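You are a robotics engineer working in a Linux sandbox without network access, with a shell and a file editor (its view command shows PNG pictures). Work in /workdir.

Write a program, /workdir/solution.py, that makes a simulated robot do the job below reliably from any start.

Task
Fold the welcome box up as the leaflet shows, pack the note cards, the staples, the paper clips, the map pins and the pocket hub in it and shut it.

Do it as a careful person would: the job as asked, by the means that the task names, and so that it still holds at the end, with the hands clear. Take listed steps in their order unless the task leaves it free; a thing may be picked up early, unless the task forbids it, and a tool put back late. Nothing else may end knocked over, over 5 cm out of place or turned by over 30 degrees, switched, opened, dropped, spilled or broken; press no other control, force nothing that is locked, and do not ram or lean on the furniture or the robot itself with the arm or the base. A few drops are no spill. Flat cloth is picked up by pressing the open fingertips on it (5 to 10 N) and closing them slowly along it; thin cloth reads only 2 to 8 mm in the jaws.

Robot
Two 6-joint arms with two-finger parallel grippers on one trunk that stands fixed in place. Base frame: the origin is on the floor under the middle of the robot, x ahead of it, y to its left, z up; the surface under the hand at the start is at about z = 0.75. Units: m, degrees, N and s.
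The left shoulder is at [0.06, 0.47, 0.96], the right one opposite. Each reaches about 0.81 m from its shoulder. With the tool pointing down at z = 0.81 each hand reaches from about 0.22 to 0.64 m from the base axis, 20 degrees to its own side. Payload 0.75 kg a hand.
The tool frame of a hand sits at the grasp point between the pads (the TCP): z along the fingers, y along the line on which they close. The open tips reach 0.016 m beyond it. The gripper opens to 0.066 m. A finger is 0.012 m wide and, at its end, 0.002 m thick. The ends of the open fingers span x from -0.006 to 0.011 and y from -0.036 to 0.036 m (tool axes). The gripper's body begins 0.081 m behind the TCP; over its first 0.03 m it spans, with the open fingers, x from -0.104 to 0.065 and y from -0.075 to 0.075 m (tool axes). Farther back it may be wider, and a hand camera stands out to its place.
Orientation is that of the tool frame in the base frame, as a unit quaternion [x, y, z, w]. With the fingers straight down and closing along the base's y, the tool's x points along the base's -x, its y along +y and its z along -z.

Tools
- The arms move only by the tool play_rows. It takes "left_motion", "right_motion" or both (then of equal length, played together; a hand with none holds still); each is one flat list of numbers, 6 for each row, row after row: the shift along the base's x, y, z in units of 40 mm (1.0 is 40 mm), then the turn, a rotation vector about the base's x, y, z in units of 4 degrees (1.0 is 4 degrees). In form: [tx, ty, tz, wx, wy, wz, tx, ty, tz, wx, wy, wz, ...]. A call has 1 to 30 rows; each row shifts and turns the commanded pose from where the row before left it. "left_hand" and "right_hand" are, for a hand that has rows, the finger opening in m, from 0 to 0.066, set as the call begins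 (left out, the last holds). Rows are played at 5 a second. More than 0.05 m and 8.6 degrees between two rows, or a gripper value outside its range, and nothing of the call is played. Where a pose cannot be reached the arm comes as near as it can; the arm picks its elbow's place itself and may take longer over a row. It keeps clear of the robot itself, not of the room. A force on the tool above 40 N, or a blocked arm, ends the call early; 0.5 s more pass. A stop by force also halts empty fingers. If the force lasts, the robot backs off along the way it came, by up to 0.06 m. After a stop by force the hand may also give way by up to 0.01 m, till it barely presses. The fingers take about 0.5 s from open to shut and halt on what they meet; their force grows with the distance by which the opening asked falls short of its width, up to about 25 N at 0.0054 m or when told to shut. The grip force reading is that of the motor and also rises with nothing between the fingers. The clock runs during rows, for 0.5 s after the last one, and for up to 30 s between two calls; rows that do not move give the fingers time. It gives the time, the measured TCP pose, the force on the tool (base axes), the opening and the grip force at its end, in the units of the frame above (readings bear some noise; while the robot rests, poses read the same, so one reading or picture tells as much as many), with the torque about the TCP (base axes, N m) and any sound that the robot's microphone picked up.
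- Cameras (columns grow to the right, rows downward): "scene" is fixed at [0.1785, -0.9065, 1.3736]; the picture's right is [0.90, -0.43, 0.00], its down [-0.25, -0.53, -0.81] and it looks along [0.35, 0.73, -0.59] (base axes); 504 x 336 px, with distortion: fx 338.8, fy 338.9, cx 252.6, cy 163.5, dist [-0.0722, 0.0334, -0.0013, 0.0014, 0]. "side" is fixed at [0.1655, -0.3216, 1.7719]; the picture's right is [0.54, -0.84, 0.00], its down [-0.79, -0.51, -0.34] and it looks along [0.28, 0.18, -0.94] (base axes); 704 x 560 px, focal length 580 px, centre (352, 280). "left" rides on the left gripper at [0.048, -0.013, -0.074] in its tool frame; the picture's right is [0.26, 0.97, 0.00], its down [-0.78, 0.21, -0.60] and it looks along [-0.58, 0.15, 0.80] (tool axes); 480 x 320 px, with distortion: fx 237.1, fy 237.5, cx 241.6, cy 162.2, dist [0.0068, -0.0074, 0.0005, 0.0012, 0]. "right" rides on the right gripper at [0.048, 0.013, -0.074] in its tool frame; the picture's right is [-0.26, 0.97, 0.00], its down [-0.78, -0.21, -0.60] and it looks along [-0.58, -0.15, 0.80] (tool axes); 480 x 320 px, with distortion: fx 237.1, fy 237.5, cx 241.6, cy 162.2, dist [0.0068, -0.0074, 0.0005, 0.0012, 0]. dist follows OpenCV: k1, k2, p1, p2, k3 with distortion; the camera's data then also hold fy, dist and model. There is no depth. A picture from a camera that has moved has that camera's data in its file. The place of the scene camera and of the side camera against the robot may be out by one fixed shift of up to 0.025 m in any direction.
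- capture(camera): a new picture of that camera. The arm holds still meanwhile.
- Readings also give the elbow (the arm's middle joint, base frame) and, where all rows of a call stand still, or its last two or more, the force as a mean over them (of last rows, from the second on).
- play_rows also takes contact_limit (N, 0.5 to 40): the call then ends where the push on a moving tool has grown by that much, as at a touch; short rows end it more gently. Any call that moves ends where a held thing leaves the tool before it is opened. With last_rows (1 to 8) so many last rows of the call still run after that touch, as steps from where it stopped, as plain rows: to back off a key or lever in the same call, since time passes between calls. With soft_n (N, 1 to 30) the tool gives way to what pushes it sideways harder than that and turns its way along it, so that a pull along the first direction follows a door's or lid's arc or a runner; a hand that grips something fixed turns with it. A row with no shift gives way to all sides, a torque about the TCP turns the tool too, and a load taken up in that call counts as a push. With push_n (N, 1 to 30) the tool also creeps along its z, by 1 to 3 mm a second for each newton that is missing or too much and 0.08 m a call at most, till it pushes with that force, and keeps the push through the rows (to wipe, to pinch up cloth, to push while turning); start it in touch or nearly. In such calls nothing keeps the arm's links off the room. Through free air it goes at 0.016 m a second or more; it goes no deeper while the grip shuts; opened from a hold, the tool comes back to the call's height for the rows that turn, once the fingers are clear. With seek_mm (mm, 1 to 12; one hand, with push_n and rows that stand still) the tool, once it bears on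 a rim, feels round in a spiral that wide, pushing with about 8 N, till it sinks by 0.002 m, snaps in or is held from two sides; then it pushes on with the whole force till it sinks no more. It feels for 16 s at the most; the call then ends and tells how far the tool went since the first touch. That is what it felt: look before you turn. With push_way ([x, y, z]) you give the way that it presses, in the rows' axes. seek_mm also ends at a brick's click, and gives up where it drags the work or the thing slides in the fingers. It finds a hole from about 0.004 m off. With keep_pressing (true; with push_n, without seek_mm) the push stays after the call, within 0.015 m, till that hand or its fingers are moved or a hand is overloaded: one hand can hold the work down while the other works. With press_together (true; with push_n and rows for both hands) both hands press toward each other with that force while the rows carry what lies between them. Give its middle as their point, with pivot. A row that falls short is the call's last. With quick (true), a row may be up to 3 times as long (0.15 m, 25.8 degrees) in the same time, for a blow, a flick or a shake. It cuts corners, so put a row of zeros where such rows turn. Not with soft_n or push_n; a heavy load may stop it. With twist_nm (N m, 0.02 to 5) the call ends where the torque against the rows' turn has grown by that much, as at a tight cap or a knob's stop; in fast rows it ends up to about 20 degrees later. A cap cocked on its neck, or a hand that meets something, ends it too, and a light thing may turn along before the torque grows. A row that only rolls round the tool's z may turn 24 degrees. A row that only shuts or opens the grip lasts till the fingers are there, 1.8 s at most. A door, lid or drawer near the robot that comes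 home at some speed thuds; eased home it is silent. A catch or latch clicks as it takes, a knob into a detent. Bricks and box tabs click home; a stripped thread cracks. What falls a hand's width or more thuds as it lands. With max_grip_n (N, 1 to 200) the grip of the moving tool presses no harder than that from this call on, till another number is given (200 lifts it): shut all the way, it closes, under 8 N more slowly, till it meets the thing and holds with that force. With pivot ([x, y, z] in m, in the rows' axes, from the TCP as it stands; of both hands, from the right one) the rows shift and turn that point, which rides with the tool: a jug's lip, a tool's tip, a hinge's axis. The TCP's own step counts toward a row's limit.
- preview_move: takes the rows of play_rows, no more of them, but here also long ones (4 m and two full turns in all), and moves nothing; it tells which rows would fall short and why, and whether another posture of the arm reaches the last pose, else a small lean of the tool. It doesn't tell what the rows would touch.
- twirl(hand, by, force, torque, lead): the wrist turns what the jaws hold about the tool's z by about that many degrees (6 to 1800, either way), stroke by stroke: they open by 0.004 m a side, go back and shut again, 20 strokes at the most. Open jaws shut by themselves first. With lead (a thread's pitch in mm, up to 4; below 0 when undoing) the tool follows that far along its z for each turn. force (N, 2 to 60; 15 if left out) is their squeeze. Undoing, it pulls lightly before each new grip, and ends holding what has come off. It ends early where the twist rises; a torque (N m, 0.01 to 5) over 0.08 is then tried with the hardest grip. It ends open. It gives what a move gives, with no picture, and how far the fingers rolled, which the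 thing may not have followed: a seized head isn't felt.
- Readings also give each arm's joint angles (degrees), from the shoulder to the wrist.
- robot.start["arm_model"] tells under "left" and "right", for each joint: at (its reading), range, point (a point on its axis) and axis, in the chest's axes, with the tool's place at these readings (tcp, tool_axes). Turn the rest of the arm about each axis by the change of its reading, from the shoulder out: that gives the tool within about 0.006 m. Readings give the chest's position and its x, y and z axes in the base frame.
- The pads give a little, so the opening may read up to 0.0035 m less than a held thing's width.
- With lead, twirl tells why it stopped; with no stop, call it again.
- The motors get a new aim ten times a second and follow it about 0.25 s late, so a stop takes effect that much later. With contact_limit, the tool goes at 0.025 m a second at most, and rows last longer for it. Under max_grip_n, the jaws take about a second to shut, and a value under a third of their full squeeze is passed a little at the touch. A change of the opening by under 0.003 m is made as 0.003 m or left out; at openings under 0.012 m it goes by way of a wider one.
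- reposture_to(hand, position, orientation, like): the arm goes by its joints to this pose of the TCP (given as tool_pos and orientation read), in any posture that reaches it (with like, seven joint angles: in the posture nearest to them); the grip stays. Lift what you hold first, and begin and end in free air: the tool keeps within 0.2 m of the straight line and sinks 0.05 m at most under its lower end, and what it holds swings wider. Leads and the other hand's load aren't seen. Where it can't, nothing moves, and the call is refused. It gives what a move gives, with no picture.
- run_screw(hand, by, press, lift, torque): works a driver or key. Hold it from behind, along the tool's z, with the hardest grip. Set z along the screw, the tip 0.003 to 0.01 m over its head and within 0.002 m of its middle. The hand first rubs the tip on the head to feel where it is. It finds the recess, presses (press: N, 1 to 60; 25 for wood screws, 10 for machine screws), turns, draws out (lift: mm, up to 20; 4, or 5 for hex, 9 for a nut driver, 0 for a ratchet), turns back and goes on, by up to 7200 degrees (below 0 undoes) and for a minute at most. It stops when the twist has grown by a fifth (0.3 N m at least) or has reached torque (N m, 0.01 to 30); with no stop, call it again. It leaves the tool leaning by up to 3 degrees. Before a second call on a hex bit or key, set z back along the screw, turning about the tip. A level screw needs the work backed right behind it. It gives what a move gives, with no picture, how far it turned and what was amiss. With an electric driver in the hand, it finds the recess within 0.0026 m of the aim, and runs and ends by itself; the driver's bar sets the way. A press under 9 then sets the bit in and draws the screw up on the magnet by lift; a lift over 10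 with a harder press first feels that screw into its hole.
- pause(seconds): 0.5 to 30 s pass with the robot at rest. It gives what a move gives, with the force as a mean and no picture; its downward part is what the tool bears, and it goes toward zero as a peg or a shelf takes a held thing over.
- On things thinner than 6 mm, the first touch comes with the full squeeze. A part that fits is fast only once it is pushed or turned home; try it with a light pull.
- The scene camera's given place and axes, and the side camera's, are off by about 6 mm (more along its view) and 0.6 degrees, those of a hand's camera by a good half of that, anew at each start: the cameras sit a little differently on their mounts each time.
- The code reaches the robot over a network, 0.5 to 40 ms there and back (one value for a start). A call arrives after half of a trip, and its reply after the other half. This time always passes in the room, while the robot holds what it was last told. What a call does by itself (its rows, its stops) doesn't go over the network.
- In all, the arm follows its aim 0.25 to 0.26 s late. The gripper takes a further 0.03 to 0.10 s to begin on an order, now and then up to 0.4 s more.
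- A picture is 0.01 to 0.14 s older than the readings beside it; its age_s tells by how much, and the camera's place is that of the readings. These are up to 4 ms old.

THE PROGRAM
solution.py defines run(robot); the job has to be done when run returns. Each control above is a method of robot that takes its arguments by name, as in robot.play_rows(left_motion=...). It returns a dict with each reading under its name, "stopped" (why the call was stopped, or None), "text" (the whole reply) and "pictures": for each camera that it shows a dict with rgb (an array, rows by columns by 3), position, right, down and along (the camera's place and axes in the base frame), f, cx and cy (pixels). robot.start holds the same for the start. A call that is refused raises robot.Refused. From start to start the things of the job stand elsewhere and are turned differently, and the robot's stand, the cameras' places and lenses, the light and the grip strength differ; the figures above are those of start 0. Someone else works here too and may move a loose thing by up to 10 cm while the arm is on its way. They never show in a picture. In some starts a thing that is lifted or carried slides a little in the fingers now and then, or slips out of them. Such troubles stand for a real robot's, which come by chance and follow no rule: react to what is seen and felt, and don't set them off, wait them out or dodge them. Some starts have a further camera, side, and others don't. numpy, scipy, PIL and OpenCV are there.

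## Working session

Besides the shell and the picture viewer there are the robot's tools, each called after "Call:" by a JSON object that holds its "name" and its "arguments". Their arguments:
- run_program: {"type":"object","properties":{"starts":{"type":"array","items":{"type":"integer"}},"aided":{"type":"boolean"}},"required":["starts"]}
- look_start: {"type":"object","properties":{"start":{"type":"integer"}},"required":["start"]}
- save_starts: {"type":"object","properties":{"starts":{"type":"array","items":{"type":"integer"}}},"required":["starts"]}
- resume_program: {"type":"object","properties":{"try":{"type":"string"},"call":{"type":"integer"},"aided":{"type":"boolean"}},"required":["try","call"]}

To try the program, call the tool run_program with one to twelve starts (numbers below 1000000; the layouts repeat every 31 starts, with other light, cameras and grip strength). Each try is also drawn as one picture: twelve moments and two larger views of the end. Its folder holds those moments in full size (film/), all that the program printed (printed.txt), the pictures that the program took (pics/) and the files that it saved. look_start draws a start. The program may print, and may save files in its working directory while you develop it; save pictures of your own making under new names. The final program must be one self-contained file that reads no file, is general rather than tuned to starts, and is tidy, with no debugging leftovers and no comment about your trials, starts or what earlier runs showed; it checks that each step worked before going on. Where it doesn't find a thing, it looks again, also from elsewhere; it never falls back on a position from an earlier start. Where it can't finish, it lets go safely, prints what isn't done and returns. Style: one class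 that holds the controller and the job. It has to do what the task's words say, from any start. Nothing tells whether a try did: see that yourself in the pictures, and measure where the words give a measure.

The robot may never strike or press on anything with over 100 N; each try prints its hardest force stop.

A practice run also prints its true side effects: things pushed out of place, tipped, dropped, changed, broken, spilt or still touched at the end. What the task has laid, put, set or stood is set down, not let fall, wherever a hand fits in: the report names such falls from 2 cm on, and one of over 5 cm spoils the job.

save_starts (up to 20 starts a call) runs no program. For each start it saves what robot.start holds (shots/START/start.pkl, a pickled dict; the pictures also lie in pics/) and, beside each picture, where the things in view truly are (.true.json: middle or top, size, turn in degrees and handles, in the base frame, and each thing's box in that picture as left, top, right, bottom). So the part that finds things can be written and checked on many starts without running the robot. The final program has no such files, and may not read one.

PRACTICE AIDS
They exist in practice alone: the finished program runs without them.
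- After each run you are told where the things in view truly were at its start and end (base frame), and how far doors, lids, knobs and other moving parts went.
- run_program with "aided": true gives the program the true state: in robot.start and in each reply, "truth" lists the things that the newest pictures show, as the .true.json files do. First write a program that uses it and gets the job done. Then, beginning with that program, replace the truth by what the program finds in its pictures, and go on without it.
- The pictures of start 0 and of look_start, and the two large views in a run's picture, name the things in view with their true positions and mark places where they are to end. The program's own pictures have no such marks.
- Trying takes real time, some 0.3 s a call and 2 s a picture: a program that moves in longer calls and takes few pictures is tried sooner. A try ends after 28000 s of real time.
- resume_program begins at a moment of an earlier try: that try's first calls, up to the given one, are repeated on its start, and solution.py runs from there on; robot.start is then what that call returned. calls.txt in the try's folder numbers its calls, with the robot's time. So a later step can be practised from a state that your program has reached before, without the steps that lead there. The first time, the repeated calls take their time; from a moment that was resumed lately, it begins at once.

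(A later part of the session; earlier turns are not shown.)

```bash
cd /workdir && wc -l p/*.py && ./oo 118 | head -150
```

```text
   317 p/1geom.py
   243 p/1see.py
   290 p/2arm.py
   204 p/3see.py
   275 p/4job.py
   100 p/5front.py
   157 p/6lid.py
   117 p/7pack.py
    57 p/8run.py
    97 p/dev.py
     2 p/x.py
  1859 total
== 118_start101 rs:27,57,78,91 (181 ls-15) ls:15,48,68,90 lbe:92 rbe:92 lfe:86 rfe:85 wt:15 [clicks 2] llw:41,67,94 rlw:2,23,61,95 lf:11,42,54 [797 re is no place where the hands get at the box lift_lid/arrange] [933  note cards moved pack/pack/carry] [948  note cards moved pack/pack/carry] [963  note cards moved pack/pack/carry] [978  note cards moved pack/pack/carry] [981 NOT DONE the note cards moved persist/pack/pack/carry] [END @ 0.312 -0.173 178 rs=92 rbe=91 bw=38 rlw=95 lf=55 llw=94 lbe=90 ls=92 clicks 2] [real 2387 cpu 324 sim 2152.0 calls 986] unsure 4
== 118_start108 ls:1 (95 ls-9) ls:17,43,66,81,90 rs:-1,15,44,66,87 lbe:93 rbe:94 lfe:85 rfe:86 wt:17 [clicks 2] llw:12,41,69,95 rlw:23,55,94 lf:2,41,59 [921  note cards slipped pack/pack/carry] [lid 93 0.98 0.31] [END @ 0.366 -0.003 188 rfe=90 fw=89 wt=94 iw=86 rbe=91 bw=88 lf=87 lfe=90 clicks 2] [real 2227 cpu 136 sim 2036.3 calls 1015] unsure 6
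== 118_start110 rs:1,18,40,64,90 ls:2,3,25,48,69,82,88 lbe:91 rbe:93 lfe:85 rfe:86 wt:15 [clicks 2] (620 llw-15) llw:19,61,95 rlw:18,56,94 lf:15,46,50 (886 -0.5,-5.8mm) [924  paper clips slipped pack/pack/carry] (963 1.1,-4.9mm) [lid 90 0.99 0.3] [END @ 0.398 -0.007 174 lbe=89 lf=88 bw=87 lfe=90 fw=89 iw=88 wt=91 rfe=90 rbe=90 clicks 2] [real 2192 cpu 126 sim 2040.1 calls 1026] unsure 1
== 118_start112 rs:1,32,60,80,93 ls:26,47,68,91 lbe:92 rbe:90 lfe:85 rfe:86 wt:18 [clicks 2] llw:23,60,96 rlw:15,49,74,96 (728 lf-6) lf:25,49,54 [lid 92 0.98 0.38] [END @ 0.327 0.077 184 fw=89 wt=91 rfe=90 iw=88 lfe=90 ls=92 l=93 lf=87 clicks 2] [real 2214 cpu 127 sim 2027.0 calls 974] unsure 5
== 118_start115 ls:30,53,80,89 rs:24,47,69,82,88 lbe:93 rbe:93 lfe:86 rfe:86 wt:15 [clicks 2] llw:39,68,95 rlw:45,70,92 lf:34,57 [lid 93 0.99 0.3] [END @ 0.396 -0.078 179 rs=92 rbe=91 bw=88 rlw=92 l=93 llw=93 lbe=91 ls=90 clicks 2] [real 2151 cpu 135 sim 1987.3 calls 949] unsure 2
== 118_start117 (82 ls-8) ls:18,53,76,92 rs:24,59,79,90 lbe:93 rbe:92 lfe:86 rfe:86 wt:9,25 [clicks 2] llw:35,66,96 rlw:42,70,90 lf:39,56 [lid 92 0.99 0.3] [END @ 0.397 0.027 183 fw=89 wt=94 iw=86 rfe=90 lfe=90 bw=87 lf=88 rbe=90 clicks 2] [real 2050 cpu 121 sim 1877.6 calls 921] unsure 6
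== 118_start119 rs:5,31,60,74,92 ls:26,10,31,58,76,90 lbe:92 rbe:91 lfe:84 rfe:85 wt:12,21 [clicks 2] llw:38,63,95 rlw:41,68,94 lf:1,39,59 [916  pocket hub moved pack/pack/carry] [lid 91 0.99 0.3] [END @ 0.398 -0.003 186 fw=89 wt=90 iw=89 rbe=90 lfe=90 bw=87 lf=88 lbe=91 clicks 2] [real 2237 cpu 123 sim 2044.2 calls 985] unsure 1
== 118_start120 (77 ls+6) ls:6,0,26,43,68,91 rs:2,32,62,80,90 lbe:93 rbe:93 lfe:87 rfe:86 wt:10,21 [clicks 2] llw:19,50,75,95 rlw:13,50,74,95 lf:15,52 [lid 90 0.99 0.31] [END @ 0.348 -0.098 189 rs=92 ls=92 bw=87 rlw=96 rbe=90 l=91 llw=94 lbe=90 clicks 2] [real 2269 cpu 129 sim 2118.9 calls 1043] unsure 5
== 118_start121 ls:16,41,66,90 rs:0,0,0,0,2,25,50,70,90 lbe:93 rbe:92 lfe:86 rfe:87 wt:14 [clicks 2] llw:39,70,92 rlw:3,3,38,66,95 lf:9,39,58 [lid 92 0.99 0.32] [END @ 0.314 -0.07 183 bw=87 ls=92 rs=92 lbe=91 l=92 rlw=95 llw=92 clicks 2] [real 2329 cpu 133 sim 2165.2 calls 1070] unsure 3
== 118_start123 ls:15,39,65,90 rs:14,44,66,88 lbe:92 rbe:91 lfe:86 rfe:85 wt:6,17 [clicks 2] llw:1,5,29,64,96 rlw:39,67,91 lf:39,61 [lid 93 0.99 0.29] [END @ 0.426 0.012 184 fw=89 wt=91 rfe=90 iw=89 lfe=90 bw=87 rbe=90 lf=87 clicks 2] [real 2151 cpu 127 sim 1919.3 calls 934] unsure 2
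== 118_start95 rs:2,23,54,78,91 ls:24,54,75,90 lbe:92 rbe:91 lfe:86 (364 rfe+8) (374 rfe+8) rfe:85 wt:15 [clicks 2] llw:16,45,72,94 rlw:19,53,92 lf:12,61 [lid 94 0.99 0.31] [END @ 0.336 -0.11 182 rs=92 rbe=90 bw=87 rlw=93 l=93 llw=93 lbe=90 ls=92 clicks 2] [real 2176 cpu 134 sim 1984.3 calls 948] unsure 3
== 118_start99 ls:1,17,54,76,90 rs:3,28,53,76,92 lbe:92 rbe:93 lfe:85 rfe:86 wt:16 (479 wt-7) (490 wt-7) [clicks 2] llw:32,65,94 rlw:40,68,92 lf:18,56 [lid 91 0.98 0.3] [END @ 0.413 0.005 181 fw=89 wt=94 iw=86 rfe=90 bw=87 lbe=90 lf=88 rbe=91 clicks 2] [real 2087 cpu 115 sim 1905.0 calls 925] unsure 1
```

```bash
cd /workdir && cat p/7pack.py p/8run.py && tail -60 runs/118_start101/out.txt
```

```text
    # ------------------------------------------------------------------ the goods

    def in_box(self, T):
        return outside(apply(inverse(self.place), T[:3, 3]), (-0.1, -0.075, -1), (0.1, 0.08, 1)) < 0

    def resting(self, T):
        """The level pose under this one, on the box's floor, the tray or the table."""
        on_tray = outside(apply(inverse(self.tray), T[:3, 3])[:2], -TRAY[:2], TRAY[:2]) < 0
        return pose((*T[:2, 3], TABLE + (BOARD if self.in_box(T) else 0.004 * on_tray)), rot_z(heading(T)))

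    def spot(self, view, name, near, reach):
        """Where one of the goods shows in a picture, or None."""
        found = find_good(view, GOODS[name], self.resting(near), reach)
        self.score = found.score
        if found.score > (0.42 if self.in_box(found.pose) else 0.55 if GOODS[name].colour else 0.61):
            self.goods[name] = self.resting(found.pose)
            return self.goods[name]

    def seek(self, name):
        """Looks for one of the goods where it was, on the tray, in the box and between them."""
        ends = [self.tray @ pose((0, y, 0)) for y in (0.08, -0.08)]
        for distance, reach in ((0.28, 0.13), (0.38, 0.22)):
            for near in (self.goods.get(name, self.tray), *ends, self.place, blend(self.tray, self.place, 0.5)):
                with suppress(Trouble):
                    view = self.peer(nearer_hand(self.tray), near[:3, 3], distance, near[:3, 3])
                    if [self.spot(view, other, near, reach) for other in (name, *GOODS.keys() - self.goods.keys() - {name})][0] is not None:
                        return
        raise Trouble(f"the {name} can't be found")

    def grips(self, name, turns, most):
        """The grips on one of the goods, in its own frame, that a hand reaches with ease."""
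        grips = []
        for hand, turn, tilt, lean in product(SHOULDER, turns, (0, 10, -10, 18, -18, 30, -30, 42, -42), (0, 10, -10)):
            grip = tip_at(pose(R=rot_z(rad(turn))), (-0.00022 * tilt, 0, 0.004 + 0.00008 * abs(tilt) + 0.0002 * abs(lean)),
                          rot_x(rad(lean)) @ rot_y(rad(tilt)) @ DOWN, (0.0025, 0, TIP))
            strain = -ease(joints_for(hand, self.goods[name] @ grip))
            if abs(tilt) <= most and strain < 15:
                grips.append(Rec(hand=hand, grip=grip, cost=0.6 * strain + 0.03 * abs(tilt) + 0.4 * abs(lean)))
        return grips

    def carry_way(self, name, grips, goals):
        """To take one of the goods by one of these grips to one of these goals, given with their costs."""
        least = min((grip.cost for grip in grips), default=0)
        ways = [Rec(hand=grip.hand, grip=grip.grip, goal=goal, cost=grip.cost - least + cost) for grip, (cost, goal) in product(grips, goals)]
        return self.best(ways, lambda way, s, z: pose((0, 0, z)) @ blend(self.goods[name], way.goal, s) @ way.grip,
                         [(0, 0.035), (0.25, 0.064), (0.6, 0.064), (1, 0.064), (1, 0.026), (1, 0 if self.in_box(goals[0][1]) else 0.026)], 0.022, touch=TABLE + 0.03)

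    def carry(self, name, way):
        hand, width = way.hand, np.abs(way.grip[:2, 1]) @ GOODS[name].size[:2]
        was = self.goods.pop(name)
        self.travel(hand, was @ way.grip @ pose((0, 0, -0.07)), opening=WIDE, max_grip_n=200)
        now = self.spot(self.snap(hand), name, was, 0.007)
        if now is None or norm(now[:3, 3] - was[:3, 3]) > 0.015 or norm(now - was) > 0.3:
            raise Trouble(f"the {name} moved")
        self.move(hand, pose((0, 0, 0.024)) @ now @ way.grip, opening=width + 0.018)
        self.true_up(hand)
        self.move(hand, now @ way.grip, speed=0.04)
        self.set_down.discard(name)
        self.stay(hand, 3, opening=0, max_grip_n=9)
        self.await_jaws(hand)
        self.note(hand, "gripped")
        for path in (way.poses[:1], way.poses[1:5], [pose((0, 0, -0.001)) @ way.goal @ way.grip]):
            if abs(self.opening(hand) - width) > 0.006:
                raise Trouble(f"the {name} slipped")
            try:
                self.move(hand, *path, speed=0.1 if len(path) > 1 else 0.04)
            except Trouble:                               # what is still held goes back to where it lay
                self.travel(hand, now @ way.grip, way.poses[1][2, 3])
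                raise
            self.note(hand, "carried")
            if len(path) > 1:
                self.true_up(hand)
        self.stay(hand, 2, opening=width + 0.005)
        self.goods[name] = way.goal
        self.set_down.add(name)
        self.move(hand, way.poses[3], speed=0.06)

    def is_packed(self, name):
        """Tells whether one of the goods was set down in the box, clear of where the lid's wings and flap go."""
        corners = np.array(list(product((-0.5, 0.5), (-0.5, 0.5), [0]))) * GOODS[name].size
        corners = apply(inverse(self.place) @ self.goods[name], corners)
        return name in self.set_down and outside(corners, (-0.089, -0.067, -1), (0.089, 0.08, 1)).max() < 0

    def bring_nearer(self, name):
        """Sets one of the goods down on a free spot of the tray where the hands get at it better."""
        goals = []
        for x, y, turn in product((-0.035, 0.035), np.linspace(-0.1, 0.1, 7), rad(range(0, 360, 30))):
            T = self.resting(self.tray @ pose((x, y, 0), rot_z(turn)))
            if all(norm(T[:3, 3] - there[:3, 3]) > 0.065 for other, there in self.goods.items() if other != name):
                goals.append((40 * norm(T[:2, 3] - (0.3, 0)) + 12 * abs((T[:3, 3] - SHOULDER[nearer_hand(T)]) @ T[:3, 1]), T))
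        way = self.carry_way(name, self.grips(name, range(0, 360, 90 if GOODS[name].size[0] < 0.06 else 180), 42), goals)
        if not way:
            raise Trouble(f"the {name} can't be reached")
        self.carry(name, way)

    def packing_way(self, name):
        x, y = GOODS[name].berth
        grips = self.grips(name, (0, 180), 18 if y < 0 else 42)
        if not grips:
            raise Trouble(f"the {name} can't be gripped")
        return self.arrange(lambda: self.carry_way(name, grips, [(0, self.place @ pose((x, y, BOARD), rot_z(turn))) for turn in rad([90, -90])]))

    def pack(self, name):
        """Puts one of the goods in its place in the box."""
        self.seek(name)
        if self.is_packed(name):
            return
        try:
            way = self.packing_way(name)
        except Trouble:
            self.bring_nearer(name)
            way = self.packing_way(name)
        self.p("carry", way.hand, round(way.score), deg(way.grip[:2, 2]).round())
        self.carry(name, way)
        if self.spot(self.look(way.hand), name, way.goal, 0.02) is None or not self.is_packed(name):
            raise Trouble(f"the {name} didn't come to lie in the box")

    # ------------------------------------------------------------------ the job

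    def back_off(self):
        """Takes the load off both hands, opens them a little and draws them out of the work."""
        for hand in sorted(SHOULDER, key=lambda hand: -self.arm[hand].force[2]):
            if self.arm[hand].command is not None and self.aim(hand)[2, 3] < TABLE + 0.16:
                with suppress(Trouble):
                    self.stay(hand, 3, opening=self.opening(hand) + 0.012, max_grip_n=200, force=(0, 0, 0))
                back = self.aim(hand) @ pose((0, 0, -0.05))
                gap = self.furniture_room(apply(back, hand_points(WIDE)[1]))
                with suppress(Trouble):
                    self.move(hand, pose((np.clip(0.01 - gap, 0, 0.06) * (back[0, 3] < 0.42), 0, 0)) @ back, speed=0.05)
                with suppress(Trouble):
                    self.let_go(hand, 0.04)

    def persist(self, step, *names, states=({},)):
        """Does a step; after trouble it backs off, looks at the box and the named panels, and tries again."""
        for attempt in range(4):
            try:
                if attempt:
                    self.look(nearer_hand(self.place), *names, states=states)
                return step()
            except Trouble as trouble:
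                self.p("TROUBLE", trouble)
                self.back_off()
                if attempt == 3:
                    raise

    def build_front(self):
        self.persist(self.raise_front, "front wall", "wall top")
        self.persist(self.seat_front, states=(RAISED, SPRUNG, LOCKED))

    def build_back(self):
        self.fold_pair("lid wing", 88, 94)
        self.persist(lambda: self.fold("lid flap", 50, 58), "lid flap")
        self.persist(self.lift_lid, "back wall", "lid")
        self.persist(self.raise_back, "back wall", "lid")

    def work(self):
        steps = {"finding the blank": self.survey, "raising the sides": lambda: self.fold_pair("side", 86.5, 92),
                 "turning the ears in": self.turn_ears, "locking the front wall": self.build_front,
                 "raising the back wall": self.build_back}
        steps |= {f"packing the {name}": partial(self.persist, partial(self.pack, name)) for name in GOODS}
        steps["shutting the lid"] = partial(self.persist, self.shut, "back wall", "lid", "lid flap")
        try:
            for what in list(steps):
                steps[what]()
                self.mark(what)
                del steps[what]
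        except Trouble as trouble:
            print(f"Not done: {', '.join(steps)}; {trouble}.")
            self.p("NOT DONE", trouble)
            self.back_off()
        for hand in SHOULDER:
            with suppress(Trouble):
                self.park(hand)
812 look r  35 0.83 err 0.6 0.1 0.1 wt-4 iw+5 rs-3 rfe-5 ls-3 lfe-4 @ 0.356 -0.166 170 
831 face r  52 0.68 err -1.3 -0.2 -0.3 wt-4 rs-3 @ 0.357 -0.168 170  bw=12 l=-1
833 look l  60 0.71 err 2.0 -1.9 -0.3 wt-4 iw+5 rs-3 rfe-5 lfe-4 @ 0.357 -0.168 170 
850 look r  40 0.75 err -1.6 -0.0 0.0 wt-4 rs-3 @ 0.357 -0.173 170  bw=39 l=0
MARK raising the back wall 850 t 1862.1
852 spot mp 0.75 1.6 1.2 0.8 
carry right -2 [0. 0.]
855 spot mp 0.87 1.8 2.2 0.8 
866 look r  33 0.77 err 0.3 2.2 0.1 wt-4 iw+5 rs-3 rfe-5 lfe-4 @ 0.357 -0.173 170 
866 spot mp 0.78 0.4 0.3 0.1 in [55. 41. 13.] 90 t0
MARK packing the map pins 866 t 1893.4
868 spot s 0.73 0.7 1.0 0.8 
carry right -19 [-18.   9.]
872 spot s 0.79 -0.4 0.1 -0.2 
884 look r  35 0.74 err 0.0 0.8 0.1 wt-4 iw+5 rs-3 rfe-5 ls-3 lfe-4 @ 0.357 -0.174 170 
884 spot s 0.73 1.7 -0.3 -0.7 in [ 56. -25.  11.] 91 t0
MARK packing the staples 884 t 1933.3
886 spot pc 0.64 1.8 0.8 0.8 
888 spot pc 0.76 1.8 0.8 -0.2 
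carry right -1 [0. 0.]
901 spot pc 0.79 1.0 1.3 -0.2 
912 look r UNSURE 25 0.38 err 1.1 17.5 3.6 wt-4 iw+5 rs-3 rfe-5 ls-3 lfe-4 @ 0.357 -0.174 170 
912 look r UNSURE 34 0.59 err 3.2 15.3 0.2 wt-4 iw+5 rs-3 rfe-5 ls-3 lfe-4 @ 0.357 -0.174 170 
914 look r  36 0.62 err -1.4 0.8 0.1 wt-4 iw+5 rs-3 rfe-5 ls-3 lfe-4 @ 0.357 -0.174 170 
914 look r  36 0.62 err -1.4 0.8 0.1 wt-4 iw+5 rs-3 rfe-5 ls-3 lfe-4 @ 0.357 -0.174 170 
914 spot pc 0.69 0.1 0.1 0.2 in [-57. -25.  13.] 90 t0
MARK packing the paper clips 914 t 2010.6
916 spot nc 0.63 1.5 1.6 -0.2 
shift to [ 0.308 -0.172] 178
926 look r UNSURE 29 0.54 err 0.7 15.6 0.2 wt-4 iw+5 rs-3 rfe-5 ls-3 lfe-4 @ 0.312 -0.173 178 
926 look r UNSURE 20 0.53 err 0.0 -2.7 0.4 wt-4 iw+5 rs-3 rfe-5 ls-3 lfe-4 @ 0.312 -0.173 178 
928 look r  37 0.66 err -1.7 1.1 -0.1 wt-4 iw+5 rs-3 rfe-5 ls-3 lfe-4 @ 0.312 -0.173 178 
928 look r  37 0.66 err -1.7 1.1 -0.1 wt-4 iw+5 rs-3 rfe-5 ls-3 lfe-4 @ 0.312 -0.173 178 
carry left -18 [-38.  -7.]
933 spot nc 0.49 False 
933 TROUBLE the note cards moved pack/pack/carry
938 look r  38 0.75 err -1.5 -0.5 0.2 wt-4 iw+5 rs-3 ls-3 lfe-4 @ 0.312 -0.173 178 
940 spot nc 0.41 False 
942 spot nc 0.35 False 
944 spot nc 0.67 -0.7 1.7 -0.2 
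carry left -18 [-38.  -7.]
948 spot nc 0.52 False 
948 TROUBLE the note cards moved pack/pack/carry
953 look r  36 0.70 err -1.0 -0.6 0.1 wt-4 iw+5 rs-3 ls-3 lfe-4 @ 0.312 -0.173 178 
955 spot nc 0.43 False 
957 spot nc 0.17 False 
959 spot nc 0.67 0.3 1.7 -0.2 
carry left -19 [-38.  -7.]
963 spot nc 0.54 False 
963 TROUBLE the note cards moved pack/pack/carry
968 look r  37 0.73 err -1.6 -0.6 0.1 wt-4 iw+5 rs-3 ls-3 lfe-4 @ 0.312 -0.173 178 
970 spot nc 0.43 False 
972 spot nc 0.37 False 
974 spot nc 0.66 0.4 2.7 -0.2 
carry left -19 [-38.  -7.]
978 spot nc 0.52 False 
978 TROUBLE the note cards moved pack/pack/carry
981 NOT DONE the note cards moved persist/pack/pack/carry
END @ 0.312 -0.173 178  rs=92 rbe=91 bw=38 rlw=95 lf=55 llw=94 lbe=90 ls=92 clicks 2
real 2387 cpu 324 sim 2152.0 calls 986
```

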